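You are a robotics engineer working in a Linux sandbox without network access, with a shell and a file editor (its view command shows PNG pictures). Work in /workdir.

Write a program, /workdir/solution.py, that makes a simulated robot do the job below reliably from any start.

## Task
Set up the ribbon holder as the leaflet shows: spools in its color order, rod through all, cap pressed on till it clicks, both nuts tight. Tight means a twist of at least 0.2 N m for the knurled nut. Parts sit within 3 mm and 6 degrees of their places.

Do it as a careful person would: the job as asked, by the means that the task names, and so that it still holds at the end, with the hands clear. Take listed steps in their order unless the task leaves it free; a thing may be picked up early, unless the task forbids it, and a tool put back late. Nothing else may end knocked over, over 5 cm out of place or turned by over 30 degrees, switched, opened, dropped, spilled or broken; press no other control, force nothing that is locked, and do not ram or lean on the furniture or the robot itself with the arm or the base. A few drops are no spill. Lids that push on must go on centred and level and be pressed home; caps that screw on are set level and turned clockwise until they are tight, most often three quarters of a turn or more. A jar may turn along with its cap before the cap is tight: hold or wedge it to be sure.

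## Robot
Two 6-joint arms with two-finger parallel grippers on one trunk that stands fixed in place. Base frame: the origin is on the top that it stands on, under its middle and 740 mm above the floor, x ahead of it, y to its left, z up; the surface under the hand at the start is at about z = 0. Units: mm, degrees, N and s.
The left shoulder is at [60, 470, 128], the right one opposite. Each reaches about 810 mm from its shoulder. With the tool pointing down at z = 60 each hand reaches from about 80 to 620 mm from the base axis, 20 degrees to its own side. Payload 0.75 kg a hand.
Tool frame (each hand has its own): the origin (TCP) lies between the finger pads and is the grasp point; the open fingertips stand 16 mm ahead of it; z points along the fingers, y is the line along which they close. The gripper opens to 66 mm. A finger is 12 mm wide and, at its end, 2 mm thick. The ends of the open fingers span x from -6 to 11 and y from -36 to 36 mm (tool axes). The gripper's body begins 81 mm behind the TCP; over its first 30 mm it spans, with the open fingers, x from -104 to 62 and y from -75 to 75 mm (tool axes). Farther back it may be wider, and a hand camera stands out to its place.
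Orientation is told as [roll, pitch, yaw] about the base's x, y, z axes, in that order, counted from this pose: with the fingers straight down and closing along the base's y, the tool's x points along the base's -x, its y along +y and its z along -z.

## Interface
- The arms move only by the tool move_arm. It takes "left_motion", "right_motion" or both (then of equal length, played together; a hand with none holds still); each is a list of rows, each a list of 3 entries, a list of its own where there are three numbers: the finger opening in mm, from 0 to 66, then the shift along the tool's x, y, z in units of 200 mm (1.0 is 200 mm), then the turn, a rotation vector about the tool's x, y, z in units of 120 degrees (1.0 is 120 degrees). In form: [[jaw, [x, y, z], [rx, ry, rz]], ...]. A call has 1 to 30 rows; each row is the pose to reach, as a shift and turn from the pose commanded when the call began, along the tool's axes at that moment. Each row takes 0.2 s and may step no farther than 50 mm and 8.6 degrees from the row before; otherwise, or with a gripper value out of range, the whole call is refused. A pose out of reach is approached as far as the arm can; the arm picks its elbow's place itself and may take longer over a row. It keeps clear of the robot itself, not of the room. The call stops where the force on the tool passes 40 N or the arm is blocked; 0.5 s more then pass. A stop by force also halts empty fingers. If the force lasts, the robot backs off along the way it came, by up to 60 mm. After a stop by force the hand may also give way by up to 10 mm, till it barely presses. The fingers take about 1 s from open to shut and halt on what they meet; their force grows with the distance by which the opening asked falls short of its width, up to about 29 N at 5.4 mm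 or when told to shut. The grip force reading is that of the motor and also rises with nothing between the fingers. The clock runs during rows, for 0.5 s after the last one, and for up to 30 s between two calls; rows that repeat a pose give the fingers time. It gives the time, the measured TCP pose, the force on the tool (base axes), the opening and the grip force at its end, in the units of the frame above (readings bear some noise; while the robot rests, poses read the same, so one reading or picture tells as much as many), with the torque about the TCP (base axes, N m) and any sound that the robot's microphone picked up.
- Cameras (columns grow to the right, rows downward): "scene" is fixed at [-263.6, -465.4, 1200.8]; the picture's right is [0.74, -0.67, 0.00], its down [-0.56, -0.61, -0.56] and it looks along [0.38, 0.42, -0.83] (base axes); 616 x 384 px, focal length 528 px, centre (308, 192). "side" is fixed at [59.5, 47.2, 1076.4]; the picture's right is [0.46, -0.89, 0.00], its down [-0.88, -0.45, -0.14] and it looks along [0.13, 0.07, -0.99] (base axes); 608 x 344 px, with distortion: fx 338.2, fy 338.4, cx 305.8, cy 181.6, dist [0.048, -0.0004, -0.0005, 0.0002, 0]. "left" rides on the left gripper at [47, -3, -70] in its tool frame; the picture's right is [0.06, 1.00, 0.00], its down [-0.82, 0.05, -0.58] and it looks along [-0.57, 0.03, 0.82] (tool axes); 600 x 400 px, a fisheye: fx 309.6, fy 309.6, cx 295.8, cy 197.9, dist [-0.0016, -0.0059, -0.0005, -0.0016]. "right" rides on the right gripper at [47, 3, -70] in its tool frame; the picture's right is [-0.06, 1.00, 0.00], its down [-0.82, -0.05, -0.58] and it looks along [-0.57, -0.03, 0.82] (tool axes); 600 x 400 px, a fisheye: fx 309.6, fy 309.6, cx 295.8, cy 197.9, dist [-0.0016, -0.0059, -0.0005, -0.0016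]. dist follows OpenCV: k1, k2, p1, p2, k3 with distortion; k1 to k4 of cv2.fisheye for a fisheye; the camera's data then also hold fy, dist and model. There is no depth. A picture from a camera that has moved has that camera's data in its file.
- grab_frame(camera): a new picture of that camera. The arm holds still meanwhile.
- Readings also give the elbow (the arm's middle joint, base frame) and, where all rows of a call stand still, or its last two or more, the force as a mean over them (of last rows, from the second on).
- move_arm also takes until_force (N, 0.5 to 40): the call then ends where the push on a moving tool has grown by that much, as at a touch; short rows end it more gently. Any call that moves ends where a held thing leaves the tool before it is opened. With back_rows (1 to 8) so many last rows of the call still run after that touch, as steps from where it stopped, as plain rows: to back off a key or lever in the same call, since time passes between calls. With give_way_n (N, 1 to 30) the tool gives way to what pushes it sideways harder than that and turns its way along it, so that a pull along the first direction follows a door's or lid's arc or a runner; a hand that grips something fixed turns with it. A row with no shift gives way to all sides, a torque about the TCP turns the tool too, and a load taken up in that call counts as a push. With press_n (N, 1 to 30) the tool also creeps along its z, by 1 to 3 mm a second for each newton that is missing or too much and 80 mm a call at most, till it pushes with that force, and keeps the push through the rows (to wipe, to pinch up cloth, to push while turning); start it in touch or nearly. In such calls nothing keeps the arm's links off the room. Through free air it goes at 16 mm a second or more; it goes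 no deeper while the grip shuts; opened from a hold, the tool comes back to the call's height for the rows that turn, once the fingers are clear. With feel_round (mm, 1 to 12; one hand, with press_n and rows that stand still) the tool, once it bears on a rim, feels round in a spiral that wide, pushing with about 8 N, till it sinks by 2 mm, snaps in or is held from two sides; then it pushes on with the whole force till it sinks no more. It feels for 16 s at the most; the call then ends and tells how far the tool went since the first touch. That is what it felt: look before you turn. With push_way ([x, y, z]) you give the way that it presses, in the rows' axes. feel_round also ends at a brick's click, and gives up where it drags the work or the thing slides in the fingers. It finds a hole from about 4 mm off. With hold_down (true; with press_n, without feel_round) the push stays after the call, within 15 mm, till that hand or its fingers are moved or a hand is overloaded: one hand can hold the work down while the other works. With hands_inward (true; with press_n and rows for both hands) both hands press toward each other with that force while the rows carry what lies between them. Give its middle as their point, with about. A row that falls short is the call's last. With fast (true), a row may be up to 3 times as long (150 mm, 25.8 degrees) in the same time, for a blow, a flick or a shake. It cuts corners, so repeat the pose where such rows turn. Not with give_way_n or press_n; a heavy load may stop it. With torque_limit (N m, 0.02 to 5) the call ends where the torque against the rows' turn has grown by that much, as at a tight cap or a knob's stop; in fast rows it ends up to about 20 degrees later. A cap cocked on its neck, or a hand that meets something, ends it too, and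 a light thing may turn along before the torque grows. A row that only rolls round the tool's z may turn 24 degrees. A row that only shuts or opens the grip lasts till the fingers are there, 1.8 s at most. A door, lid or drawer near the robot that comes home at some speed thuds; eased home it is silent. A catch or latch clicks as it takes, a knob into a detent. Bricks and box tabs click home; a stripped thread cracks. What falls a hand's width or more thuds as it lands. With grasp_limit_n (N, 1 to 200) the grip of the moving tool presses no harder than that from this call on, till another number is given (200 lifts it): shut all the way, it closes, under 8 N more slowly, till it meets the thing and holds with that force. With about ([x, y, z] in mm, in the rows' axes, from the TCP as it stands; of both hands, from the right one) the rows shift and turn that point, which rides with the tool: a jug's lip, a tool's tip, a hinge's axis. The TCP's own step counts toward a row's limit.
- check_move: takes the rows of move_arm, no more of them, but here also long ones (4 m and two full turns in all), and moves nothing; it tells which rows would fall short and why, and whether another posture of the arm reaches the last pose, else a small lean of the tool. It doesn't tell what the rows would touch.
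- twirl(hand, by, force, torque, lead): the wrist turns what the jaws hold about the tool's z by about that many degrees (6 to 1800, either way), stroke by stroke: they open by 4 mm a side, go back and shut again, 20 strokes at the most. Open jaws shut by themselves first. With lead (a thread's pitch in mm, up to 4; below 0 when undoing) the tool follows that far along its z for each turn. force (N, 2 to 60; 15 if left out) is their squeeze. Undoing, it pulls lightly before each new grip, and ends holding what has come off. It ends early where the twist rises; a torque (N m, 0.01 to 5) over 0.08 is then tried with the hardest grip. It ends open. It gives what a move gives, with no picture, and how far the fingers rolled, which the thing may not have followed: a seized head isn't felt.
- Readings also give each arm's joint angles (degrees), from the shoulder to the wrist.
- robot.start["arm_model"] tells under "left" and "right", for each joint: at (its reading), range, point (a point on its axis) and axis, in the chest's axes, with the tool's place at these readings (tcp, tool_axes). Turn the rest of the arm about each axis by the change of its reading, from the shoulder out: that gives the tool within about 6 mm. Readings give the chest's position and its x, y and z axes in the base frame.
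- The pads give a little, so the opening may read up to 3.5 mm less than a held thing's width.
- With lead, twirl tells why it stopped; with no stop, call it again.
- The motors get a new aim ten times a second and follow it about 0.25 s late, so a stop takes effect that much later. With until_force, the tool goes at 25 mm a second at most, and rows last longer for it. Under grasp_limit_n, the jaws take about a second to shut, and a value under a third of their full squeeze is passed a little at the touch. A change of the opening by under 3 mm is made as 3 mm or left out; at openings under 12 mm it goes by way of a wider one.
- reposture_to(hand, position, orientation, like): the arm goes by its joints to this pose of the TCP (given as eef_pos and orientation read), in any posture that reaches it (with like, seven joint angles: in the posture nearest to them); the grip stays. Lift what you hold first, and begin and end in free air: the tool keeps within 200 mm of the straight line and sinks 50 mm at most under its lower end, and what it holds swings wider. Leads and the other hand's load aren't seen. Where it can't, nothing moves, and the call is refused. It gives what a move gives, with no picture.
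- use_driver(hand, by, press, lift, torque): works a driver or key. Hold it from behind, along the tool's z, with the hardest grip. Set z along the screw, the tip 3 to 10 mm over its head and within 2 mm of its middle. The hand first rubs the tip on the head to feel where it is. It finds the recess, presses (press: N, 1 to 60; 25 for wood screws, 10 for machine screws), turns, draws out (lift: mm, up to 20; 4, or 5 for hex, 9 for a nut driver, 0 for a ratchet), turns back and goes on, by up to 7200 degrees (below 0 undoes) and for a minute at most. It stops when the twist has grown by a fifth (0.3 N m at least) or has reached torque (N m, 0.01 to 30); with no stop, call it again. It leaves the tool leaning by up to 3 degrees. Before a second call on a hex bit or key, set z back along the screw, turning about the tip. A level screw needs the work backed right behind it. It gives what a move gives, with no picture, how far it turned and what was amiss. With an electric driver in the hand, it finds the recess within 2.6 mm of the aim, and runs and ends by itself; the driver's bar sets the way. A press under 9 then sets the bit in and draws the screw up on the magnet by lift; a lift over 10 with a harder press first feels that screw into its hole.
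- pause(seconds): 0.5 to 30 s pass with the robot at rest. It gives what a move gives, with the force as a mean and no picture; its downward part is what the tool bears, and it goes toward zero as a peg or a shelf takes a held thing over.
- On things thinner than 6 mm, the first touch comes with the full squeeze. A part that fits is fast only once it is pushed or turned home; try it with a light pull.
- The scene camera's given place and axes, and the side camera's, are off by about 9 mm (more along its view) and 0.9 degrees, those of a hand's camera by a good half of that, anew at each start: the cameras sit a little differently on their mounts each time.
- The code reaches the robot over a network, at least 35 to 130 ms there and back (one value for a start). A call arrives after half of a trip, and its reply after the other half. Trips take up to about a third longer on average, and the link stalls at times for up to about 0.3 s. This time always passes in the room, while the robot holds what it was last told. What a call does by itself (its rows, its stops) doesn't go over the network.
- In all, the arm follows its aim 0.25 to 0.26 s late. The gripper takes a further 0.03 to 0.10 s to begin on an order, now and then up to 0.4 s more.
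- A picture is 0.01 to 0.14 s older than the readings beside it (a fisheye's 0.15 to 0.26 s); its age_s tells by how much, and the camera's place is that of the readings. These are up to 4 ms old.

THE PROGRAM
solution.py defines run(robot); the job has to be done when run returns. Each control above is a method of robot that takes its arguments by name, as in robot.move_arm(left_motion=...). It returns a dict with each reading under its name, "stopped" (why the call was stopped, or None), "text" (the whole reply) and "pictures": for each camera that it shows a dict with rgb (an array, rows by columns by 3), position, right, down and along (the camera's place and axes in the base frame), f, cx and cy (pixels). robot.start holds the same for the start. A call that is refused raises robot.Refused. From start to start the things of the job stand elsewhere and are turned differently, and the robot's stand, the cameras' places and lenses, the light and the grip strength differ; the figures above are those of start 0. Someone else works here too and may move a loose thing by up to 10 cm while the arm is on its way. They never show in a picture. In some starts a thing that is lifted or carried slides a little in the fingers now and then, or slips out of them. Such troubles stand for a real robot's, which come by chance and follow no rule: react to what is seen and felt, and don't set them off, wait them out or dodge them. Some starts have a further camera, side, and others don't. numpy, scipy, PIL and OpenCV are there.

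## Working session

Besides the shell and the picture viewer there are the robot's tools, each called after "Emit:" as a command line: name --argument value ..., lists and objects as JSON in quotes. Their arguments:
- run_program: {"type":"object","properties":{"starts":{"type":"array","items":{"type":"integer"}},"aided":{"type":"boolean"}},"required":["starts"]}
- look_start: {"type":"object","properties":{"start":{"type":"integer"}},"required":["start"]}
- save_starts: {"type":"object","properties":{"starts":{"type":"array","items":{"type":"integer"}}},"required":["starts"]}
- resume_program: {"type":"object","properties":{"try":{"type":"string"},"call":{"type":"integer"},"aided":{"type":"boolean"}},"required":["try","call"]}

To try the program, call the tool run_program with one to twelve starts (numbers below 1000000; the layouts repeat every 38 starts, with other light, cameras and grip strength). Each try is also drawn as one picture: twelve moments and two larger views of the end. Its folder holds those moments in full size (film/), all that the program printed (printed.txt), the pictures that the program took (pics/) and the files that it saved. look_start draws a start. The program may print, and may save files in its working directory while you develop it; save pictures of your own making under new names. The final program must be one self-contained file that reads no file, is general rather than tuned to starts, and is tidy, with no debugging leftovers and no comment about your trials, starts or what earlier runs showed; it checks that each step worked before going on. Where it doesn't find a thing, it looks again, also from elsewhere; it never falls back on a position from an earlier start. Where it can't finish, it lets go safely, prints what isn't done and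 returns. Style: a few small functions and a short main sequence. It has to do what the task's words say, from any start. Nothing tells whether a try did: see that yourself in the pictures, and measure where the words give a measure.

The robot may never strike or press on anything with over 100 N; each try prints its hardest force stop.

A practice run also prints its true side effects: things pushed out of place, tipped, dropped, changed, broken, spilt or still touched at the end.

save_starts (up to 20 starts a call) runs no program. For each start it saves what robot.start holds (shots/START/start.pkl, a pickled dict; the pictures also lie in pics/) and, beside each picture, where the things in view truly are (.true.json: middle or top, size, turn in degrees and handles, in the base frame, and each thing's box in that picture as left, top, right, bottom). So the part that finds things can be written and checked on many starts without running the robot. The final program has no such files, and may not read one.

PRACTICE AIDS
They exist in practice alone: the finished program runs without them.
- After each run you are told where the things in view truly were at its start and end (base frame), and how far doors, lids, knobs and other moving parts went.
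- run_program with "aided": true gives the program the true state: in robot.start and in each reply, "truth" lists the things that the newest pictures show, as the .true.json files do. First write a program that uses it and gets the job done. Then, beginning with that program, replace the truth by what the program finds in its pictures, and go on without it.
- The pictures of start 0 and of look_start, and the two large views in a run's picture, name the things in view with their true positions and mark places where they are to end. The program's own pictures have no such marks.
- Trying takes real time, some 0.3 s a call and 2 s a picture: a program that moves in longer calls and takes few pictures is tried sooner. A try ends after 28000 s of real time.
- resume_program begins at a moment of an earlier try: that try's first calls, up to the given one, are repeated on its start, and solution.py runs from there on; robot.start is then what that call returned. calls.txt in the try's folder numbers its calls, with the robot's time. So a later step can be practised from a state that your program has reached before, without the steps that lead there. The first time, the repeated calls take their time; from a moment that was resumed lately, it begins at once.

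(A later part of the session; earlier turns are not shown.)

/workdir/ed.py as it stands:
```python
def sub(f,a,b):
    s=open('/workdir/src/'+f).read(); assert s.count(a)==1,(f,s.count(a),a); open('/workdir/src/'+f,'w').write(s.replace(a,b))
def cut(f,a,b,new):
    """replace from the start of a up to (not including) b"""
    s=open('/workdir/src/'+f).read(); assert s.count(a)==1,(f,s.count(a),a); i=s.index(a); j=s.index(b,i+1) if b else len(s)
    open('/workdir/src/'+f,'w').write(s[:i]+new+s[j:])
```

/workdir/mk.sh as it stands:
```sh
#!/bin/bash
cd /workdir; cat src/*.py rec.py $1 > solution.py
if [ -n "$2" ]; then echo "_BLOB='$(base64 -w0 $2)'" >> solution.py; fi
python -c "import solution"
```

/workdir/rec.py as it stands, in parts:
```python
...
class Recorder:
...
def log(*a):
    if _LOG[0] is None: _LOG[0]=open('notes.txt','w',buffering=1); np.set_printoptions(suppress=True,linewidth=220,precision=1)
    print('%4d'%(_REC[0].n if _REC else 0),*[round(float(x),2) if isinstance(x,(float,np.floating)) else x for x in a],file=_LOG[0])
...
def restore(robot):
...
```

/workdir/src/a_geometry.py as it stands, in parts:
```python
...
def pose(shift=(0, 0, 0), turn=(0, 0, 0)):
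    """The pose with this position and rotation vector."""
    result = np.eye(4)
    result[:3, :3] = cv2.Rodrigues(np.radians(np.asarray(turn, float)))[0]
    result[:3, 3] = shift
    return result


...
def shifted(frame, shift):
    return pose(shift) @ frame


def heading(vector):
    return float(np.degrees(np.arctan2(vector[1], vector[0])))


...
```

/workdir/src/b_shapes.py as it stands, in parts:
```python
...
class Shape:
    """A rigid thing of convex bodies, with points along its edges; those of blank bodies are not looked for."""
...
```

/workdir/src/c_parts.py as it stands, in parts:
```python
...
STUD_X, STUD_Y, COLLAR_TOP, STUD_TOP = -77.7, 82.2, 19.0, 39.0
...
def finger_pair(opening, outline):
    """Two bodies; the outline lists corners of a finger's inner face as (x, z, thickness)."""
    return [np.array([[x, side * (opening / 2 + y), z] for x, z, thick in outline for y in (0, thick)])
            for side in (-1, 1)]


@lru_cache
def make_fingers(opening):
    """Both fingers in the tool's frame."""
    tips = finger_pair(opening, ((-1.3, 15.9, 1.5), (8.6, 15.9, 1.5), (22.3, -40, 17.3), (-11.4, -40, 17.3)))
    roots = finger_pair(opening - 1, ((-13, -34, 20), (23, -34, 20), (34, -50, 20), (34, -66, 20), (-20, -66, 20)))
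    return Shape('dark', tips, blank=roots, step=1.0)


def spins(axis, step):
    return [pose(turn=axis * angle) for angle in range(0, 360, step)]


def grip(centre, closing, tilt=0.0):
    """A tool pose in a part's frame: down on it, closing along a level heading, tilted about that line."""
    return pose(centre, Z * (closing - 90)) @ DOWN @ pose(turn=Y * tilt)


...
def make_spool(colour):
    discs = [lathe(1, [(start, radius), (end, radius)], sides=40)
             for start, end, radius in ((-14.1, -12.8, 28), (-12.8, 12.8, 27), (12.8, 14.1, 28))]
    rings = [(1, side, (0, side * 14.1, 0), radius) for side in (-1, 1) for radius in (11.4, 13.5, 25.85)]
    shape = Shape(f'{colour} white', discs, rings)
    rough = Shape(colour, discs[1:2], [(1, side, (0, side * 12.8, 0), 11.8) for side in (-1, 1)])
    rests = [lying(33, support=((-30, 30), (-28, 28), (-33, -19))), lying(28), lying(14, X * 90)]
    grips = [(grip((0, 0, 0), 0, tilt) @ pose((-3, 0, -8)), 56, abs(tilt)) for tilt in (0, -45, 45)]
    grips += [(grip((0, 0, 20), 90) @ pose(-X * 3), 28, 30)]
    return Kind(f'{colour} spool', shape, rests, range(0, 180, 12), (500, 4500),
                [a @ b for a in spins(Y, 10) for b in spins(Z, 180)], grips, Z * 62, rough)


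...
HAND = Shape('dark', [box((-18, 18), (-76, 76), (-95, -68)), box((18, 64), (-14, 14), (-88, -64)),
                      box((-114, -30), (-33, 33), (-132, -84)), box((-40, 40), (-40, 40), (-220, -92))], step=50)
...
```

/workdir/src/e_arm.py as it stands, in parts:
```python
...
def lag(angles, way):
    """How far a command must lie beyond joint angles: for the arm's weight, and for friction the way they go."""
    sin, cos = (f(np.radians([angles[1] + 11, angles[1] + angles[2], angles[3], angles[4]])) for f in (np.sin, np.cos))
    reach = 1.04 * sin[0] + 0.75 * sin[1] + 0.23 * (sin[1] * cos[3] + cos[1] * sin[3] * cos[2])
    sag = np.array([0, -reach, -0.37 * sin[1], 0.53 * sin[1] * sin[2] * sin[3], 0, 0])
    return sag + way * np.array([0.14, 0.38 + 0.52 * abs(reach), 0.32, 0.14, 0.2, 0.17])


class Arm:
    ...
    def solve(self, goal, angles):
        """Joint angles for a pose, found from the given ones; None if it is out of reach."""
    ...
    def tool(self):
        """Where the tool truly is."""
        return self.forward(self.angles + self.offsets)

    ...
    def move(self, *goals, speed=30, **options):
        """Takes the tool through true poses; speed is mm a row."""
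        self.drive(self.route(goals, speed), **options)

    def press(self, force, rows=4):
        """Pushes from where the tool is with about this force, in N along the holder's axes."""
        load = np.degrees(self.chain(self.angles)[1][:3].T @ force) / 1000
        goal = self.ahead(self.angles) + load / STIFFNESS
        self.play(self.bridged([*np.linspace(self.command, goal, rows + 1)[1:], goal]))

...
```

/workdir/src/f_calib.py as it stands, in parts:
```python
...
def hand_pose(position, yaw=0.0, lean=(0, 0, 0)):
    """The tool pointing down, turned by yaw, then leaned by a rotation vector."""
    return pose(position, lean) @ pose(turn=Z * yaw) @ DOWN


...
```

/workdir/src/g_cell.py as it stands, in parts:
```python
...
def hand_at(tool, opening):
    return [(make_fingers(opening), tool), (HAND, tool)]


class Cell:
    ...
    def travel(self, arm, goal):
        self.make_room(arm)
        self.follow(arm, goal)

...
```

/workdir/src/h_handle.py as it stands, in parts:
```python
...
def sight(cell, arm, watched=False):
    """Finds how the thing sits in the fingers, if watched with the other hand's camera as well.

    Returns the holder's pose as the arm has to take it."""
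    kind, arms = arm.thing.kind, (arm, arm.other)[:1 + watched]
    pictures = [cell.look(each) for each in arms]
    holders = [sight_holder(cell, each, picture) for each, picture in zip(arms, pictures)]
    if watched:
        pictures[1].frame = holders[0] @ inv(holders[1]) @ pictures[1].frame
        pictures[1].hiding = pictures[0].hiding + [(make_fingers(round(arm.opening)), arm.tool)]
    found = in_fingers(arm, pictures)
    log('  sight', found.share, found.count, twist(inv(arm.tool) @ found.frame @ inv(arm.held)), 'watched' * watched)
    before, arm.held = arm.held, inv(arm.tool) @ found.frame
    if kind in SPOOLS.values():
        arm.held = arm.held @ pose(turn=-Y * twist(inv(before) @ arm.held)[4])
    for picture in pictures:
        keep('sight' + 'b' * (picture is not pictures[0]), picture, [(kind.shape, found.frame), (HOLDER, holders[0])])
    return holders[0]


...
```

View /workdir/v/a.png

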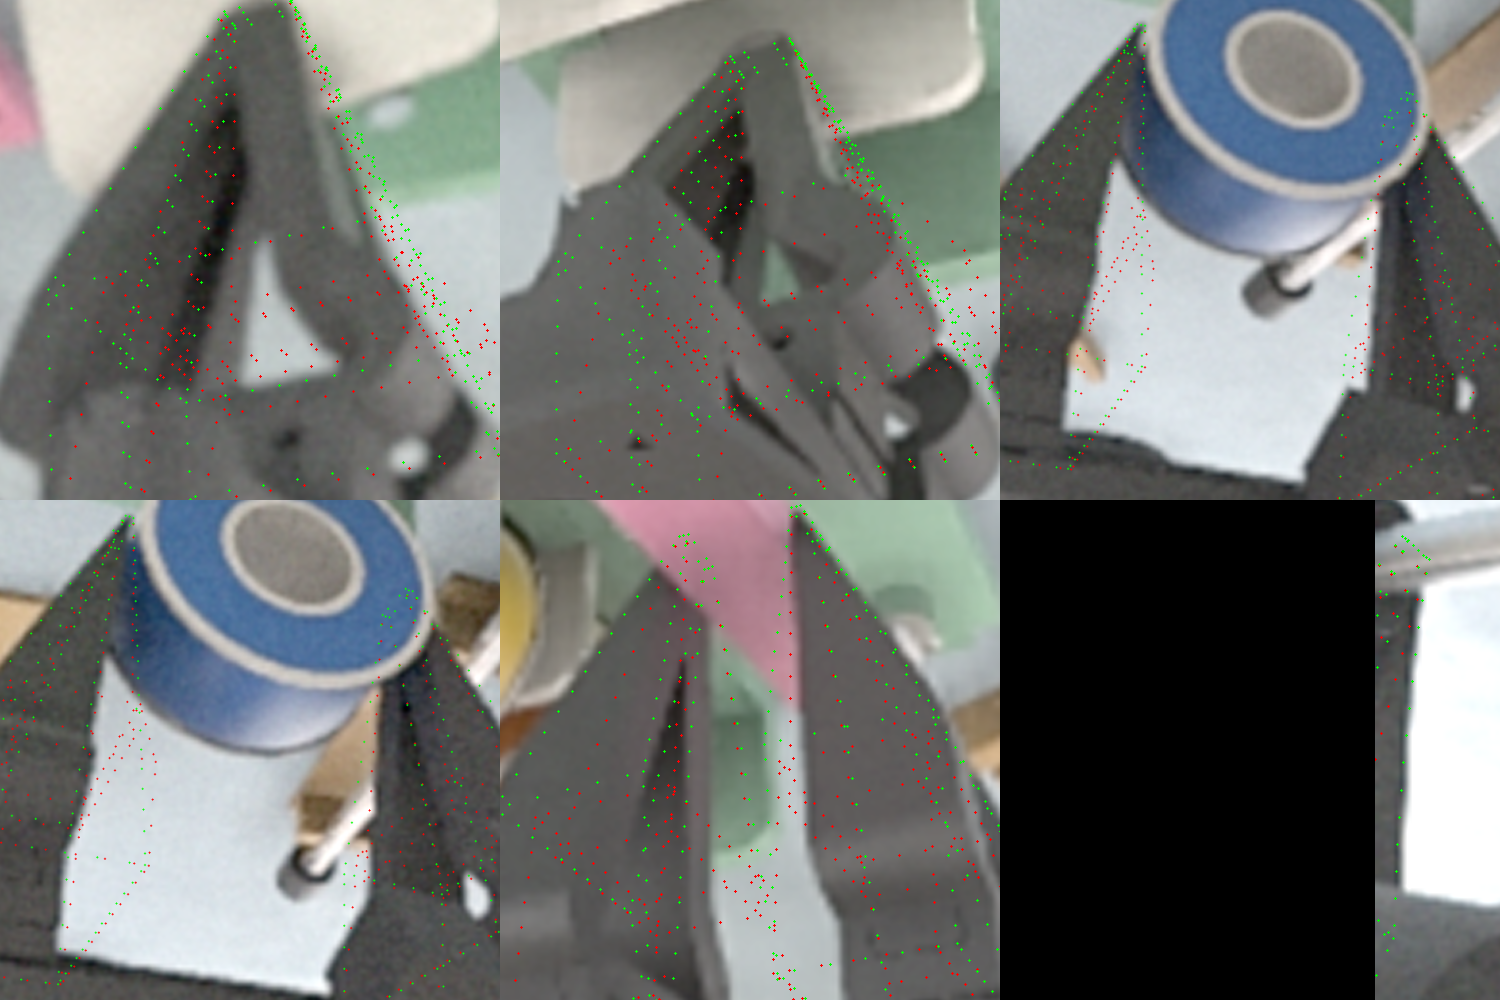

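```bash
cd /workdir && python - <<'E'
from ed import *
sub('c_parts.py','''def spins(''','''@lru_cache
def finger_bulk(opening):
    """The room that both fingers take up."""
    return Shape('dark', finger_pair(opening, ((-1.5, 15.9, 1.8), (8.6, 15.9, 1.8), (21, -35, 21), (-21.5, -35, 21),
                                               (-29, -54, 22), (-29, -66, 22), (28.5, -66, 22))), step=50)


def spins(''')
sub('c_parts.py','"""Both fingers in the tool\'s frame."""','"""Both fingers in the tool\'s frame, as its camera sees them."""')
sub('c_parts.py','grip((0, 0, 0), 0, tilt) @ pose((-3, 0, -8)), 56','grip((0, 0, 0), 0, tilt) @ pose((-1.5, 0, -8)), 56')
sub('g_cell.py','[(make_fingers(opening), tool), (HAND, tool)]','[(finger_bulk(opening), tool), (HAND, tool)]')
sub('h_handle.py','[(make_fingers(round(arm.opening)), arm.tool)]','[(finger_bulk(round(arm.opening)), arm.tool)]')
E
grep "  turn " runs/038_start21/notes.txt | sed 's/  */ /g' | cut -c1-120
cat > exp11.py <<'E'
_MOVES=[]
def run(robot):
    robot=Recorder(robot); cell,extra=restore(robot)
    np.set_printoptions(precision=2); log('go'); np.set_printoptions(precision=2)
    for arm,y in ((cell.right,-STUD_Y),(cell.left,-STUD_Y)):
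        T=hand_pose((STUD_X,y,75),heading(np.array([STUD_X,y,0])-arm.shoulder)); cell.travel(arm,T)
        log(arm.side,arm.angles,'trims',arm.trims.ravel(),'lag',lag(arm.angles,0),lag(arm.angles,1)-lag(arm.angles,0))
        def rep(tag,G): 
            want=arm.solve(G,arm.angles+arm.offsets)-arm.offsets
            log(tag,arm.tool[:3,3]-G[:3,3],'joint miss',arm.angles-want,'cmd-ang',arm.command-arm.angles)
        for k in range(2):
            arm.press(-Z*5,2); rep('press',T)
            arm.move(shifted(T,Z*8),T,speed=4); rep('runup',T)
            arm.move(shifted(T,Z*8),T,speed=4); rep('runup',T)
        for k in range(2):
            arm.press(-Z*5,2); rep('press',T)
            arm.move(shifted(T,Z*8),speed=4); rep('up',shifted(T,Z*8))
            arm.move(T,speed=4); rep('down',T)
        for k in range(2):
            arm.move(shifted(T,Z*25),speed=4); rep('up25',shifted(T,Z*25))
            arm.move(T,speed=4); rep('down25',T)
        log('trims',arm.trims.ravel())
        for k in range(3):
            arm.press(-Z*5,2)
            arm.move(shifted(T,Z*14),T,speed=4); rep('runup14',T)
E
./mk.sh exp11.py runs/036_start21/ck0570.pkl
```

```text
 740 turn -133 [-77.6 -81.8 46.8] [-0.7 -5.7 0.6] [4.4 0.4 1.8] 25.5
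 741 turn -124 [-77.6 -82. 46.9] [-1.9 -7.4 -0.1] [4.7 0.5 1.3] 25.5
 742 turn -115 [-77.6 -82.2 46.9] [-1.5 -6.7 1.5] [ 5. -0.2 1.3] 25.5
 743 turn -106 [-77.6 -82.3 46.9] [-1.6 -4.7 3.5] [ 3.9 -0.6 0.5] 25.5
 744 turn -97 [-77.6 -82.5 46.8] [2.5 4.9 9.4] [-2. 1.3 0.5] 25.5
 745 turn -88 [-77.6 -82.8 46.8] [ -5.8 -12.3 -0.9] [ 3.9 -1.2 0.4] 25.2
 746 turn -79 [-77.6 -82.8 46.7] [ 0. -2.6 5.9] [ 1.6 -0.7 1.1] 25.2
 747 turn -70 [-77.8 -83.1 46.7] [2.8 6.6 9. ] [-1.3 1.6 0.4] 25.2
 748 turn -61 [-77.9 -83.1 46.8] [-1. -1.8 6.9] [ 1.6 -0.1 0.2] 25.2
 749 turn -52 [-78.1 -83.1 46.7] [-5. -9.1 2.4] [ 2.2 -0.3 0.5] 25.2
 750 turn -43 [-78.3 -83.1 46.8] [-3.5 -7.5 6.1] [ 1.1 -0.3 0.2] 25.2
 751 turn -34 [-78.5 -83.2 46.6] [0.7 1.1 8.1] [-1.6 1.4 0.6] 25.2
 752 turn -25 [-78.6 -83.3 46.6] [-3.5 -8.2 2.4] [1.2 0.1 0.2] 25.2
 753 turn -16 [-78.7 -83.1 46.5] [-4.7 -8.6 1.2] [1.4 0.3 0.2] 25.2
 754 turn -7 [-79. -83. 46.4] [-4. -8.6 1. ] [1.3 0.8 0.3] 25.2
 755 turn 2 [-79.1 -83. 46.4] [-3.6 -8.6 -0.4] [0.5 1.2 0.5] 25.2
 756 turn 11 [-79.2 -82.9 46.4] [-3.8 -7.8 0.4] [0.3 1.3 0.3] 25.2
 757 turn 20 [-79.3 -82.8 46.3] [-1.9 -4.2 2.7] [-1.3 1.5 0.7] 25.2
 758 turn 29 [-79.3 -82.8 46.3] [-1.9 -6.2 2.4] [0.2 1.7 1. ] 25.2
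 759 turn 38 [-79.3 -82.7 46.4] [0.8 2.1 7.1] [-0.3 3. 1.5] 25.2
 760 turn 47 [-79.5 -82.5 46.3] [-2.3 -5.5 2.6] [1.6 2.1 1.1] 25.2
 761 turn 56 [-79.5 -82.4 46.4] [-1.6 -2.2 3.5] [0.1 2.3 1.2] 25.2
 762 turn 65 [-79.5 -82.3 46.6] [-2.3 -5.9 2.2] [0.8 0.5 1. ] 25.2
 763 turn 74 [-79.6 -82.1 46.7] [0.3 1.4 4.6] [0. 1.7 0.8] 25.2
 764 turn 83 [-79.5 -82.1 46.7] [0.4 3.2 5.5] [-0.2 1.3 3.6] 25.2
 765 turn 87 [-79.8 -81.9 46.8] [0.3 2. 4.7] [-1.8 1.5 3. ] 25.2
 766 turn 91 [-79.8 -81.9 46.8] [0.6 3. 7.1] [-1.2 0.9 3.3] 25.2
 767 turn 95 [-80.2 -81.6 46.9] [-5.3 -9.9 0.8] [ 1.6 -1. 3.8] 25.2
 919 turn 119 [-77.2 82.6 48. ] [ 1.9 -2.4 -0.4] [-0.5 -1.1 2.3] 25.2
 920 turn 123 [-77.5 82.3 48. ] [ 3.2 -5.2 1.5] [ 0.9 -0.1 3.2] 25.2
 921 turn 127 [-77.4 82.4 48. ] [ 2.3 -5. 0.7] [ 0.9 -0.4 3.3] 25.2
 922 turn 131 [-77.6 82.3 48. ] [ 0.3 -2.9 0. ] [ 1.8 -0.5 3.8] 25.2
```

Emit:
resume_program --try "036_start21" --call 570

```text
start 21: the program ran to its end; ended at 1018 s after 51 calls; force stops 0; side effects: none; picture: runs/039_start21/film.png
truly, at the start (base frame, mm): spool divider middle [218.0, 387.0, 27.0], turned -73.0 degrees; spool divider middle [227.0, 354.0, 27.0], turned -73.0 degrees; spool divider middle [237.0, 322.0, 27.0], turned -73.0 degrees; spool divider middle [247.0, 289.0, 27.0], turned -73.0 degrees; small ribbon spool middle [130.0, -144.0, 33.0], turned 163.0 degrees; small ribbon spool middle [179.0, 13.0, 33.0], turned 163.0 degrees; small ribbon spool middle [113.0, -197.0, 33.0], turned 163.0 degrees; small ribbon spool middle [162.0, -39.0, 33.0], turned 163.0 degrees; small ribbon spool middle [146.0, -92.0, 33.0], turned 163.0 degrees; spool rod middle [425.0, -201.0, 22.0], turned 173.0 degrees; guide bar middle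 [291.0, -187.0, 6.0], turned -67.0 degrees; rod cap middle [417.0, 294.0, 11.0], turned -170.0 degrees; knurled nut middle [138.0, 254.0, 7.0], turned 179.0 degrees; knurled nut middle [293.0, -18.0, 7.0], turned -109.0 degrees; globe collar middle [418.0, -495.0, 8.0], turned -90.0 degrees; globe middle [268.0, -490.0, 45.0], turned -90.0 degrees
truly, at the end (base frame, mm): spool divider middle [348.0, 167.0, 34.0], turned -90.0 degrees; spool divider middle [347.0, 129.0, 34.0], turned -90.0 degrees; spool divider middle [348.0, 91.0, 34.0], turned -90.0 degrees; spool divider middle [348.0, 53.0, 34.0], turned -90.0 degrees; small ribbon spool middle [350.0, 186.0, 40.0], turned 0.0 degrees; small ribbon spool middle [350.0, 148.0, 40.0], turned 180.0 degrees; small ribbon spool middle [349.0, 110.0, 40.0], turned 0.0 degrees; small ribbon spool middle [349.0, 73.0, 40.0], turned 180.0 degrees; small ribbon spool middle [349.0, 34.0, 40.0], turned 180.0 degrees; spool rod middle [347.0, 106.0, 39.0], turned -180.0 degrees; guide bar middle [270.0, 110.0, 26.0], turned 90.0 degrees; rod cap middle [347.0, 224.0, 39.0], turned 1.0 degrees; knurled nut middle [138.0, 254.0, 7.0], turned 179.0 degrees; knurled nut middle [293.0, -18.0, 7.0], turned -109.0 degrees; spool cradle middle [145.0, -92.0, 7.0], turned -107.0 degrees; globe middle [268.0, -490.0, 45.0], turned -90.0 degrees
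```

```bash
cd /workdir && ls && ls src && wc -l src/* && cat runs/039_start21/notes.txt | head -100
```

```text
barst.py
ds.py
dv.py
e.py
ed.py
exp10.py
exp11.py
exp6.py
exp7.py
exp8.py
exp9.py
holders.pkl
mk.sh
nutst.py
o1.py
old
pics
rec.py
runs
shots
show.py
sm.sh
solution.py
src
st.py
start0
sv.py
t33.py
t34.py
t35.py
t36.py
t37.py
t38.py
t39.py
t40.py
t41.py
t42.py
t43.py
t44.py
t45.py
t46.py
t47.py
t48.py
t49.py
t50.py
t51.py
t52.py
t53.py
t54.py
t55.py
t56.py
t57.py
t58.py
t59.py
t60.py
t61.py
t62.py
t63.py
t64.py
t65.py
t66.py
t67.py
t68.py
t69.py
t70.py
t71.py
t72.py
t73.py
t74.py
t75.py
t76.py
util.py
v
a_geometry.py
b_shapes.py
c_parts.py
d_vision.py
e_arm.py
f_calib.py
g_cell.py
h_handle.py
i_steps.py
j_main.py
   62 src/a_geometry.py
  104 src/b_shapes.py
  128 src/c_parts.py
  293 src/d_vision.py
  266 src/e_arm.py
   89 src/f_calib.py
  248 src/g_cell.py
  345 src/h_handle.py
  197 src/i_steps.py
  102 src/j_main.py
 1834 total
 570 go
 573 right [66.03 41.9  54.81  1.41 84.29 -0.88] trims [ 0.13 -0.16  0.22 -0.06  0.05 -0.1   0.01  0.01 -0.26  0.07 -0.    0.07] lag [ 0.   -1.57 -0.37  0.01  0.    0.  ] [0.14 1.2  0.32 0.14 0.2  0.17]
 574 press [ 1.88  1.06 -0.82] joint miss [-0.08  0.37 -0.51 -0.15  0.01 -0.07] cmd-ang [ 0.06 -1.29 -0.15  0.11 -0.08  0.01]
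 575 runup [-1.04  0.47 -2.35] joint miss [ 0.1   0.3  -0.1   0.05  0.03 -0.14] cmd-ang [ 0.17 -0.84  0.27  0.05 -0.23  0.12]
 576 runup [-0.07  0.3   0.32] joint miss [-0.    0.22 -0.47  0.05  0.42 -0.04] cmd-ang [-0.13 -0.76  0.66 -0.03 -0.63  0.11]
 577 press [-0.41 -1.03  0.11] joint miss [-0.    0.26 -0.49 -0.    0.83 -0.03] cmd-ang [ 0.07 -1.23 -0.09  0.06 -0.44 -0.02]
 578 runup [ 0.03 -0.46 -2.97] joint miss [-0.01  0.19  0.22 -0.05 -0.2  -0.04] cmd-ang [ 0.08 -0.73  0.06  0.07 -0.1   0.02]
 579 runup [0.51 0.49 0.76] joint miss [-0.01  0.29 -0.68 -0.05  0.54 -0.04] cmd-ang [ 0.08 -0.83  0.92  0.07 -0.79  0.02]
 580 press [-0.04  0.09 -0.54] joint miss [-0.01  0.29 -0.42  0.05  0.4  -0.04] cmd-ang [ 0.07 -1.19 -0.33 -0.1   0.07 -0.01]
 581 up [0.17 1.09 0.62] joint miss [ 0.01  0.36 -0.77  0.05  0.49  0.04] cmd-ang [ 0.06 -3.1  -0.18 -0.03 -0.24 -0.06]
 582 down [-0.74  0.45  0.45] joint miss [ 0.04  0.07 -0.22  0.13  0.21  0.03] cmd-ang [ 0.03 -2.89  0.58 -0.11 -0.57 -0.05]
 583 press [-0.48  0.07 -0.46] joint miss [ 0.07  0.05 -0.   -0.06  0.03  0.11] cmd-ang [ 0.04 -1.21 -0.21  0.2   0.04 -0.09]
 584 up [-0.42  0.38  0.47] joint miss [ 0.08 -0.05  0.   -0.06 -0.04  0.12] cmd-ang [-0.01 -2.77 -0.83  0.08  0.19 -0.23]
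 585 down [-1.65 -0.97 -2.66] joint miss [ 0.14 -0.27  1.01 -0.06 -0.69  0.13] cmd-ang [-0.07 -0.26 -0.61  0.09  0.29 -0.23]
 586 up25 [0.56 0.75 0.63] joint miss [-0.02 -0.07 -0.   -0.02 -0.25  0.11] cmd-ang [-0.11 -2.75 -0.83  0.04  0.41 -0.22]
 587 down25 [-0.21 -0.71 -2.66] joint miss [ 0.05 -0.21  0.9  -0.16 -0.8   0.14] cmd-ang [ 0.02 -0.33 -0.61  0.18  0.52 -0.24]
 588 up25 [0.09 0.29 4.06] joint miss [ 0.03 -0.32 -0.19 -0.07  0.16 -0.06] cmd-ang [ 0.04 -2.49 -0.64  0.17  0.05 -0.04]
 589 down25 [-1.36 -2.11 -1.56] joint miss [ 0.06 -0.61  1.4  -0.06 -0.8  -0.06] cmd-ang [ 0.01  0.11 -1.24  0.08  0.64  0.04]
 589 trims [ 0.13 -0.    0.09 -0.06 -0.02 -0.1   0.01 -0.06 -0.11  0.07  0.16  0.07]
 591 runup14 [-1.05 -0.96 -0.01] joint miss [ 0.05 -0.2   0.37  0.04 -0.01 -0.06] cmd-ang [ 0.02 -0.17 -0.33  0.06 -0.03  0.05]
 593 runup14 [-0.41 -0.18 -0.24] joint miss [ 0.05  0.14 -0.21 -0.06  0.3  -0.05] cmd-ang [ 0.02 -0.51  0.18  0.08 -0.34  0.04]
 595 runup14 [-0.39  0.08 -0.71] joint miss [ 0.03  0.29 -0.39  0.03  0.41 -0.17] cmd-ang [ 0.04 -0.66  0.4   0.07 -0.51  0.15]
 599 left [62.67 29.49 76.48  3.78 75.88  1.1 ] trims [-0.15  0.19 -0.24 -0.1   0.16 -0.23 -0.2  -0.01 -0.26  0.12  0.07 -0.09] lag [ 0.   -1.39 -0.36  0.03  0.    0.  ] [0.14 1.1  0.32 0.14 0.2  0.17]
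 600 press [-2.34  0.25 -0.17] joint miss [ 0.27 -0.27  0.49 -0.08 -0.26  0.25] cmd-ang [-0.17 -0.91 -0.4  -0.01  0.07 -0.16]
 601 runup [ 2.24  0.2  -0.54] joint miss [-0.24  0.14 -0.12  0.   -0.1  -0.26] cmd-ang [-0.09 -0.24 -0.15  0.07 -0.04 -0.  ]
 602 runup [ 0.2   1.09 -1.17] joint miss [-0.12 -0.04  0.31  0.11 -0.17 -0.07] cmd-ang [ 0.11 -0.05 -0.56 -0.07  0.06  0.01]
 603 press [ 1.16  1.45 -1.37] joint miss [-0.25 -0.    0.28  0.14 -0.17 -0.14] cmd-ang [-0.04 -0.94 -0.38 -0.03  0.12 -0.09]
 604 runup [-0.51  0.05  0.04] joint miss [ 0.08 -0.03  0.04 -0.08  0.02 -0.04] cmd-ang [-0.09 -0.07 -0.35  0.09 -0.1  -0.02]
 605 runup [1.   0.48 1.58] joint miss [-0.13  0.07 -0.43  0.01  0.58 -0.14] cmd-ang [-0.2  -0.17  0.11  0.06 -0.66 -0.02]
 606 press [1.09 0.62 1.42] joint miss [-0.15  0.08 -0.41  0.01  0.58 -0.15] cmd-ang [-0.16 -0.91 -0.39  0.    0.07 -0.15]
 607 up [ 0.64  0.06 -0.86] joint miss [-0.09  0.41 -0.52  0.06  0.55 -0.04] cmd-ang [ 0.08 -2.92 -0.42 -0.02 -0.2  -0.02]
 608 down [ 0.91 -1.29  2.87] joint miss [-0.05 -0.05 -0.48  0.06  0.24 -0.06] cmd-ang [ 0.04 -1.29  0.24 -0.02 -0.44 -0.1 ]
 609 press [ 0.78 -0.94  2.09] joint miss [-0.06 -0.06 -0.3   0.06  0.1  -0.07] cmd-ang [-0.17 -0.94 -0.49 -0.    0.12 -0.16]
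 610 up [ 0.41 -0.18 -0.48] joint miss [-0.08  0.03  0.05  0.12 -0.17 -0.06] cmd-ang [-0.1  -2.62 -0.99 -0.07  0.42 -0.11]
 611 down [ 0.21 -0.66 -1.03] joint miss [-0.03  0.42 -0.51  0.12  0.41  0.04] cmd-ang [ 0.02 -0.52  0.37 -0.11 -0.66 -0.21]
 612 up25 [0.4 0.5 0.4] joint miss [-0.08 -0.05  0.01  0.04  0.07 -0.25] cmd-ang [-0.09 -2.53 -0.96 -0.03  0.21  0.09]
 613 down25 [-0.25 -0.04 -1.47] joint miss [ 0.04  0.2  -0.04 -0.03  0.03 -0.16] cmd-ang [-0.05 -0.3   0.    0.07 -0.36  0.1 ]
 614 up25 [-0.2   0.28  0.51] joint miss [-0.04 -0.04 -0.04  0.12  0.15 -0.18] cmd-ang [-0.13 -2.54 -0.91 -0.07  0.11  0.12]
 615 down25 [ 0.66  0.56 -0.62] joint miss [-0.11  0.25 -0.3   0.03  0.42  0.07] cmd-ang [-0.06 -0.39  0.28 -0.02 -0.76 -0.12]
 615 trims [-0.15  0.1   0.07 -0.1   0.04 -0.23 -0.2  -0.08 -0.26  0.12 -0.22 -0.09]
 617 runup14 [-0.8  -0.87 -1.23] joint miss [ 0.19  0.18 -0.06 -0.15 -0.08  0.02] cmd-ang [-0.2  -0.37  0.09  0.19 -0.34 -0.18]
 619 runup14 [ 0.99  1.04 -1.31] joint miss [-0.14 -0.12  0.46 -0.04 -0.48 -0.33] cmd-ang [-0.2  -0.11 -0.41  0.11  0.07  0.16]
 621 runup14 [-1.15  0.41 -1.03] joint miss [ 0.09 -0.11  0.39  0.02 -0.27  0.05] cmd-ang [-0.1  -0.09 -0.43  0.02 -0.04 -0.1 ]
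```

```bash
cd /workdir && cat exp11.py && cat exp6.py && cat mk.sh && cat sm.sh && cat ed.py
```

```text
_MOVES=[]
def run(robot):
    robot=Recorder(robot); cell,extra=restore(robot)
    np.set_printoptions(precision=2); log('go'); np.set_printoptions(precision=2)
    for arm,y in ((cell.right,-STUD_Y),(cell.left,-STUD_Y)):
        T=hand_pose((STUD_X,y,75),heading(np.array([STUD_X,y,0])-arm.shoulder)); cell.travel(arm,T)
        log(arm.side,arm.angles,'trims',arm.trims.ravel(),'lag',lag(arm.angles,0),lag(arm.angles,1)-lag(arm.angles,0))
        def rep(tag,G): 
            want=arm.solve(G,arm.angles+arm.offsets)-arm.offsets
            log(tag,arm.tool[:3,3]-G[:3,3],'joint miss',arm.angles-want,'cmd-ang',arm.command-arm.angles)
        for k in range(2):
            arm.press(-Z*5,2); rep('press',T)
            arm.move(shifted(T,Z*8),T,speed=4); rep('runup',T)
            arm.move(shifted(T,Z*8),T,speed=4); rep('runup',T)
        for k in range(2):
            arm.press(-Z*5,2); rep('press',T)
            arm.move(shifted(T,Z*8),speed=4); rep('up',shifted(T,Z*8))
            arm.move(T,speed=4); rep('down',T)
        for k in range(2):
            arm.move(shifted(T,Z*25),speed=4); rep('up25',shifted(T,Z*25))
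            arm.move(T,speed=4); rep('down25',T)
        log('trims',arm.trims.ravel())
        for k in range(3):
            arm.press(-Z*5,2)
            arm.move(shifted(T,Z*14),T,speed=4); rep('runup14',T)
_MOVES=[]; _LAST=None
def run(robot):
    robot=Recorder(robot)
    try:
        if _BLOB: cell,extra=restore(robot); order=extra['order']; first=extra['step']
        else:
            cell=Cell(robot); order=get_ready(cell); first=0; checkpoint(cell,order=order,step=0)
        for i,step in list(enumerate(steps(order)))[first:_LAST]:
            install(cell,*step); checkpoint(cell,order=order,step=i+1)
        if _LAST is None: check_spools(cell)
        for arm in cell.arms: cell.follow(arm,cell.station(arm,*PARK[arm.side]))
        print('DONE')
    except Exception as e: log(traceback.format_exc()); print('FAILED',repr(e))
#!/bin/bash
cd /workdir; cat src/*.py rec.py $1 > solution.py
if [ -n "$2" ]; then echo "_BLOB='$(base64 -w0 $2)'" >> solution.py; fi
python -c "import solution"
#!/bin/bash
for d in runs/$1_start*; do echo "== $d $(tail -1 $d/printed.txt | cut -c1-100) $(grep CHECKPOINT $d/notes.txt | tail -1 | sed 's/.*step/step/')"; grep -E "TROUBLE|DRAG|DROP|STOPPED|AGAIN|MISS|LOOKOUT|REFUSED|thud|crack|laid|  short" $d/notes.txt | cut -c1-${2:-150} | head -${3:-14}; done
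def sub(f,a,b):
    s=open('/workdir/src/'+f).read(); assert s.count(a)==1,(f,s.count(a),a); open('/workdir/src/'+f,'w').write(s.replace(a,b))
def cut(f,a,b,new):
    """replace from the start of a up to (not including) b"""
    s=open('/workdir/src/'+f).read(); assert s.count(a)==1,(f,s.count(a),a); i=s.index(a); j=s.index(b,i+1) if b else len(s)
    open('/workdir/src/'+f,'w').write(s[:i]+new+s[j:])
```

```bash
cd /workdir && cat src/a_geometry.py src/b_shapes.py src/c_parts.py
```

```text
import re
from collections import namedtuple
from copy import copy
from functools import lru_cache
from itertools import product

import cv2
import numpy as np
from scipy.ndimage import gaussian_filter1d
from scipy.spatial import ConvexHull
from scipy.spatial.transform import Rotation

# ---------------------------------------------------------------- poses (4 x 4; mm and degrees)

X, Y, Z = np.eye(3)
DOWN = np.diag([-1.0, 1.0, -1.0, 1.0])


def pose(shift=(0, 0, 0), turn=(0, 0, 0)):
    """The pose with this position and rotation vector."""
    result = np.eye(4)
    result[:3, :3] = cv2.Rodrigues(np.radians(np.asarray(turn, float)))[0]
    result[:3, 3] = shift
    return result


def twist(frame):
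    """Position and rotation vector of a pose, as six numbers."""
    return np.r_[frame[:3, 3], Rotation.from_matrix(frame[:3, :3]).as_rotvec(degrees=True)]


def inv(frame):
    return np.linalg.inv(frame)


def apply(frame, points):
    return np.asarray(points, float) @ frame[:3, :3].T + frame[:3, 3]


def unit(vector):
    return vector / (np.linalg.norm(vector, axis=-1, keepdims=True) + 1e-12)


def norm(vector):
    return float(np.linalg.norm(vector))


def shifted(frame, shift):
    return pose(shift) @ frame


def heading(vector):
    return float(np.degrees(np.arctan2(vector[1], vector[0])))


def wrap(angle, period=360):
    return (angle + period / 2) % period - period / 2


def angle_between(a, b):
    return float(np.degrees(np.arccos(np.clip(unit(a) @ unit(b), -1, 1))))


# ---------------------------------------------------------------- shapes


def box(xs, ys, zs):
    return np.array([[x, y, z] for x in xs for y in ys for z in zs], float)


def circle(radius, sides=32):
    angles = np.arange(sides) * 2 * np.pi / sides
    return radius * np.c_[np.cos(angles), np.sin(angles)]


def lathe(axis, profile, at=(0, 0, 0), sides=32):
    """Corners of a convex body of revolution; profile lists (place along the axis, radius)."""
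    return np.vstack([np.insert(circle(radius, sides), axis, place, axis=1) for place, radius in profile]) + at


def rounded(end, radius, fillet):
    """The profile of a cylinder's end with a rounded edge."""
    return [(end - np.sign(end) * fillet * (1 - sin), radius - fillet * (1 - cos)) for cos, sin in circle(1.0, 12)[:4]]


def plate(half_width, ys, bottom, top, top_radius, bottom_radius=0.0):
    """Corners of an upright plate across y, with rounded corners."""
    arc = circle(1.0, 16)[:5]
    outline = np.vstack([[half_width - top_radius, top - top_radius] + arc * top_radius,
                         [half_width - bottom_radius, bottom + bottom_radius] + arc * [1, -1] * bottom_radius])
    return np.array([[side * x, y, z] for x, z in outline for side in (-1, 1) for y in ys])


def hull_edges(corners):
    """Face planes of a convex body, and its edges as (start, end, one face's normal, the other's)."""
    hull = ConvexHull(corners)
    edges = []
    for face, (triangle, others) in enumerate(zip(hull.simplices, hull.neighbors)):
        for k, other in enumerate(others):
            first, second = hull.equations[[face, other], :3]
            if other > face and first @ second < 0.9999:
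                edges.append([*corners[np.delete(triangle, k)], first, second])
    return np.unique(hull.equations.round(6), axis=0), np.array(edges)


def rim_edges(axis, side, centre, radius):
    """The edges round the mouth of a hole in a face that looks along side * axis."""
    ring = lathe(axis, [(0, radius)], sides=16 if radius < 8 else 32)
    after = np.roll(ring, -1, axis=0)
    normal = np.tile(np.eye(3)[axis] * side, (len(ring), 1))
    scale = radius / norm(ring[0] + after[0]) * 2
    return np.stack([ring * scale + centre, after * scale + centre, normal, -unit(ring + after)], axis=1)


def along_edges(edges, step):
    """Points spread along edges, and the edge of each."""
    counts = np.maximum(1, np.linalg.norm(edges[:, 1] - edges[:, 0], axis=1) / step).astype(int)
    part = np.concatenate([(np.arange(n) + 0.5) / n for n in counts])[:, None]
    index = np.repeat(np.arange(len(edges)), counts)
    return edges[index, 0] + part * (edges[index, 1] - edges[index, 0]), index


class Shape:
    """A rigid thing of convex bodies, with points along its edges; those of blank bodies are not looked for."""

    def __init__(self, colour, bodies, holes=(), blank=(), step=2.0):
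        self.colour = colour
        self.solids, outlines = zip(*[hull_edges(body) for body in (*bodies, *blank)])
        self.corners = np.vstack([*bodies, *blank])
        self.skin = np.vstack([self.corners, along_edges(np.vstack(outlines), 4)[0]])
        self.bounds = self.corners.min(0), self.corners.max(0)
        rims = [rim_edges(*hole) for hole in holes]
        edges = np.vstack([*outlines[:len(bodies)], *rims])
        points, index = along_edges(edges, step)
        start, end, first, second = edges[index].transpose(1, 0, 2)
        of_hole, aside = index >= len(edges) - sum(map(len, rims)), 0.3 * unit(first - second)
        keep = of_hole | (np.minimum(self.distances(points + aside), self.distances(points - aside)) > -0.01)
        self.points, self.tangents = points[keep], unit(end - start)[keep]
        self.faces, self.of_hole = np.stack([first, second], axis=1)[keep], of_hole[keep]
        self.sharp = (self.faces[:, 0] * self.faces[:, 1]).sum(1) < 0.8

    def distances(self, points):
        """How far points are outside the shape, at least."""
        return np.min([(points @ planes[:, :3].T + planes[:, 3]).max(1) for planes in self.solids], axis=0)

    def depth(self, eye, rays):
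        """How far each ray goes from the eye, in its own lengths, until it meets the shape."""
        nearest = np.full(len(rays), np.inf)
        for planes in self.solids:
            slope = rays @ planes[:, :3].T
            reach = -(planes[:, :3] @ eye + planes[:, 3]) / np.where(np.abs(slope) < 1e-9, 1e-9, slope)
            enter = np.where(slope < -1e-9, reach, 0).max(1)
            leave = np.where(slope < -1e-9, np.inf, reach).min(1)
            nearest = np.minimum(nearest, np.where(enter < leave, enter, np.inf))
        return nearest



def gap(first, second, enough=15.0):
    """The least distance between two things, each a shape and its pose; below zero if they overlap."""
    least = enough
    for (shape, frame), (other, other_frame) in ((first, second), (second, first)):
        points = apply(inv(other_frame) @ frame, shape.skin)
        points = points[((points > other.bounds[0] - enough) & (points < other.bounds[1] + enough)).all(1)]
        least = min(least, other.distances(points).min(initial=enough))
    return least

# ---------------------------------------------------------------- the parts
# The holder's frame lies on the table under the rod's middle; y runs along the rod, the studs stand at -x.

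TABLE, FLOOR, RAIL_TOP, ROD_HEIGHT, WALL_TOP = -1.3, 10.0, 24.1, 39.0, 59.0
WALL_IN, WALL_OUT, PITCH, ROD_LENGTH = 93.15, 101.2, 38.0, 230.3
STUD_X, STUD_Y, COLLAR_TOP, STUD_TOP = -77.7, 82.2, 19.0, 39.0
NUT_HEIGHT, NUT_TRAVEL = 38.5, 6.0


def make_holder():
    bodies, blank, holes = [box((-98.3, 42.1), (-WALL_OUT, WALL_OUT), (0, FLOOR))], [], []
    for side in (-1, 1):
        bodies += [plate(42.1, (side * WALL_IN, side * WALL_OUT), FLOOR - 1, WALL_TOP, 8.4),
                   box((-87.2, -63.4), (side * 100, side * 123.2), (0, 1.5)),
                   box((side * 35.2, side * 42.1), (-94, 94), (FLOOR - 1, RAIL_TOP))]
        bodies += [box((side * 26.25, side * 36), (bay * PITCH - 16.55, bay * PITCH + 16.55), (FLOOR - 1, RAIL_TOP))
                   for bay in range(-2, 3)]
        blank += [lathe(2, [(FLOOR, 8), (COLLAR_TOP, 8)], (STUD_X, side * STUD_Y, 0), 12),
                  lathe(2, [(FLOOR, 3.2), (STUD_TOP, 3.2)], (STUD_X, side * STUD_Y, 0), 8)]
        holes += [(1, side, (0, side * WALL_OUT, ROD_HEIGHT), 5.45), (1, -side, (0, side * WALL_IN, ROD_HEIGHT), 5.45)]
    return Shape('holder', bodies, holes, blank, step=2.5)


def finger_pair(opening, outline):
    """Two bodies; the outline lists corners of a finger's inner face as (x, z, thickness)."""
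    return [np.array([[x, side * (opening / 2 + y), z] for x, z, thick in outline for y in (0, thick)])
            for side in (-1, 1)]


@lru_cache
def make_fingers(opening):
    """Both fingers in the tool's frame, as its camera sees them."""
    tips = finger_pair(opening, ((-1.3, 15.9, 1.5), (8.6, 15.9, 1.5), (22.3, -40, 17.3), (-11.4, -40, 17.3)))
    roots = finger_pair(opening - 1, ((-13, -34, 20), (23, -34, 20), (34, -50, 20), (34, -66, 20), (-20, -66, 20)))
    return Shape('dark', tips, blank=roots, step=1.0)


@lru_cache
def finger_bulk(opening):
    """The room that both fingers take up."""
    return Shape('dark', finger_pair(opening, ((-1.5, 15.9, 1.8), (8.6, 15.9, 1.8), (21, -35, 21), (-21.5, -35, 21),
                                               (-29, -54, 22), (-29, -66, 22), (28.5, -66, 22))), step=50)


def spins(axis, step):
    return [pose(turn=axis * angle) for angle in range(0, 360, step)]


def grip(centre, closing, tilt=0.0):
    """A tool pose in a part's frame: down on it, closing along a level heading, tilted about that line."""
    return pose(centre, Z * (closing - 90)) @ DOWN @ pose(turn=Y * tilt)


class Kind:
    """A kind of part.

    rests: ways to lie, each a pose over the ground with what then carries the part
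    yaws, area: the headings to try, and the size of the patch of its first colour that gives it away
    symmetries: turns that leave it the same
    grips: tool poses in its frame, each with the width between the fingers and a cost
    lead: the shift from its seat at which putting it in begins
    rough: the shape as it looks from afar"""

    def __init__(self, name, shape, rests, yaws, area, symmetries, grips, lead, rough=None):
        self.name, self.shape, self.rests, self.yaws, self.area = name, shape, rests, yaws, area
        self.symmetries, self.grips, self.lead, self.rough = symmetries, grips, lead, rough or shape


def lying(height, turn=(0, 0, 0), support=None):
    return pose(Z * height, turn), support and Shape('wood', [box(*support)])


def make_spool(colour):
    discs = [lathe(1, [(start, radius), (end, radius)], sides=40)
             for start, end, radius in ((-14.1, -12.8, 28), (-12.8, 12.8, 27), (12.8, 14.1, 28))]
    rings = [(1, side, (0, side * 14.1, 0), radius) for side in (-1, 1) for radius in (11.4, 13.5, 25.85)]
    shape = Shape(f'{colour} white', discs, rings)
    rough = Shape(colour, discs[1:2], [(1, side, (0, side * 12.8, 0), 11.8) for side in (-1, 1)])
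    rests = [lying(33, support=((-30, 30), (-28, 28), (-33, -19))), lying(28), lying(14, X * 90)]
    grips = [(grip((0, 0, 0), 0, tilt) @ pose((-1.5, 0, -8)), 56, abs(tilt)) for tilt in (0, -45, 45)]
    grips += [(grip((0, 0, 20), 90) @ pose(-X * 3), 28, 30)]
    return Kind(f'{colour} spool', shape, rests, range(0, 180, 12), (500, 4500),
                [a @ b for a in spins(Y, 10) for b in spins(Z, 180)], grips, Z * 62, rough)


HOLDER = make_holder()
HAND = Shape('dark', [box((-18, 18), (-76, 76), (-95, -68)), box((18, 64), (-14, 14), (-88, -64)),
                      box((-114, -30), (-33, 33), (-132, -84)), box((-40, 40), (-40, 40), (-220, -92))], step=50)
LEAFLET = Shape('white', [np.array([[x, y, z] for x, z in ((0, 0), (193, 0), (152, 265)) for y in (-210, 210)])], step=5)
SPOOLS = {colour: make_spool(colour) for colour in ('red', 'orange', 'yellow', 'green', 'blue')}
DIVIDER = Kind(
    'divider',
    Shape('white', [plate(34.6, (-2.1, 2.1), -28, 16, 7.5, 1)], [(1, s, (0, s * 2.1, 0), 7.2) for s in (-1, 1)], step=1.5),
    [lying(33, support=((-30, 30), (-17, 17), (-33, -17))), lying(28), lying(2, X * 90)], range(0, 180, 6), (150, 9000),
    spins(Z, 180),
    [(grip((0, 0, 8), 90, tilt) @ pose((-3, 0, -6)), 4, 0) for tilt in (0, -15, 15, -30, 30)], Z * 28)
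ROD = Kind(
    'rod',
    Shape('dark white steel', [lathe(1, [*rounded(-12, 10.85, 2.2), (11.3, 10.85)]),
                               lathe(1, [(10, 4.85), (221, 4.85), (ROD_LENGTH, 2.4)], sides=24)]),
    [lying(22, support=((-16, 16), (20, 195), (-22, 2))), lying(11, X * -1.6)], range(0, 360, 3), (250, 1200),
    spins(Y, 10),
    [(grip((0, 0, 0), 180, tilt) @ pose((-3, 0, -7)), 22, cost) for tilt, cost in ((-15, 35), (-25, 0), (-35, 0), (-45, 0), (-55, 0))],
    Y * -239 + Z * 8)
CAP = Kind(
    'cap',
    Shape('dark', [lathe(1, [(-11.5, 11.6), *rounded(11.5, 11.6, 4.1)])], [(1, -1, (0, -11.5, 0), 5.5)], step=1),
    [lying(11.3), lying(12, X * -90)], range(-90, 90, 15), (250, 1200),
    spins(Y, 10),
    [(grip((0, 2, 0), closing, way * tilt) @ pose((-3, 0, -8)), 22, cost)
     for closing, way, cost in ((0, -1, 0), (180, 1, 40)) for tilt in (25, 35, 50)], Y * 32)
BAR = Kind(
    'guide bar',
    Shape('pink', [box((-9, 9), (-97.1, 97.1), (-5.4, 5.4))],
          [(2, side, (0, end * STUD_Y, side * 5.4), 3.55) for side in (-1, 1) for end in (-1, 1)]),
    [lying(5.5), lying(9, Y * 90)], range(0, 180, 3), (1000, 6500),
    [a @ b for a in spins(Y, 180) for b in spins(Z, 180)],
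    [(grip((0, along, -2.5), 180, tilt) @ pose(-Z * (16 + abs(tilt) / 8)), 18, abs(along - 20) / 4)
     for along in (20, 0, 45, -25, -50) for tilt in (0, -15, 15, -30, 30)], Z * 34)
NUT = Kind(
    'nut',
    Shape('brass', [lathe(2, [(-4.3, 13.25), (4.3, 13.25)])], [(2, 1, (0, 0, 4.3), 3.1)],
          blank=[lathe(2, [(-8.7, 6), (-4, 6)], sides=8)], step=1),
    [lying(8.7)], [0], (250, 1200),
    spins(Z, 15),
    [(grip((0, 0, -5), 90, tilt) @ pose((-2.5, 0, -16 - tilt / 8)), 26.5, tilt * 5) for tilt in (0, 20, 40)], Z * 23)
PARTS = {BAR: 1, NUT: 2, **{spool: 1 for spool in SPOOLS.values()}, ROD: 1, CAP: 1, DIVIDER: 4}
```

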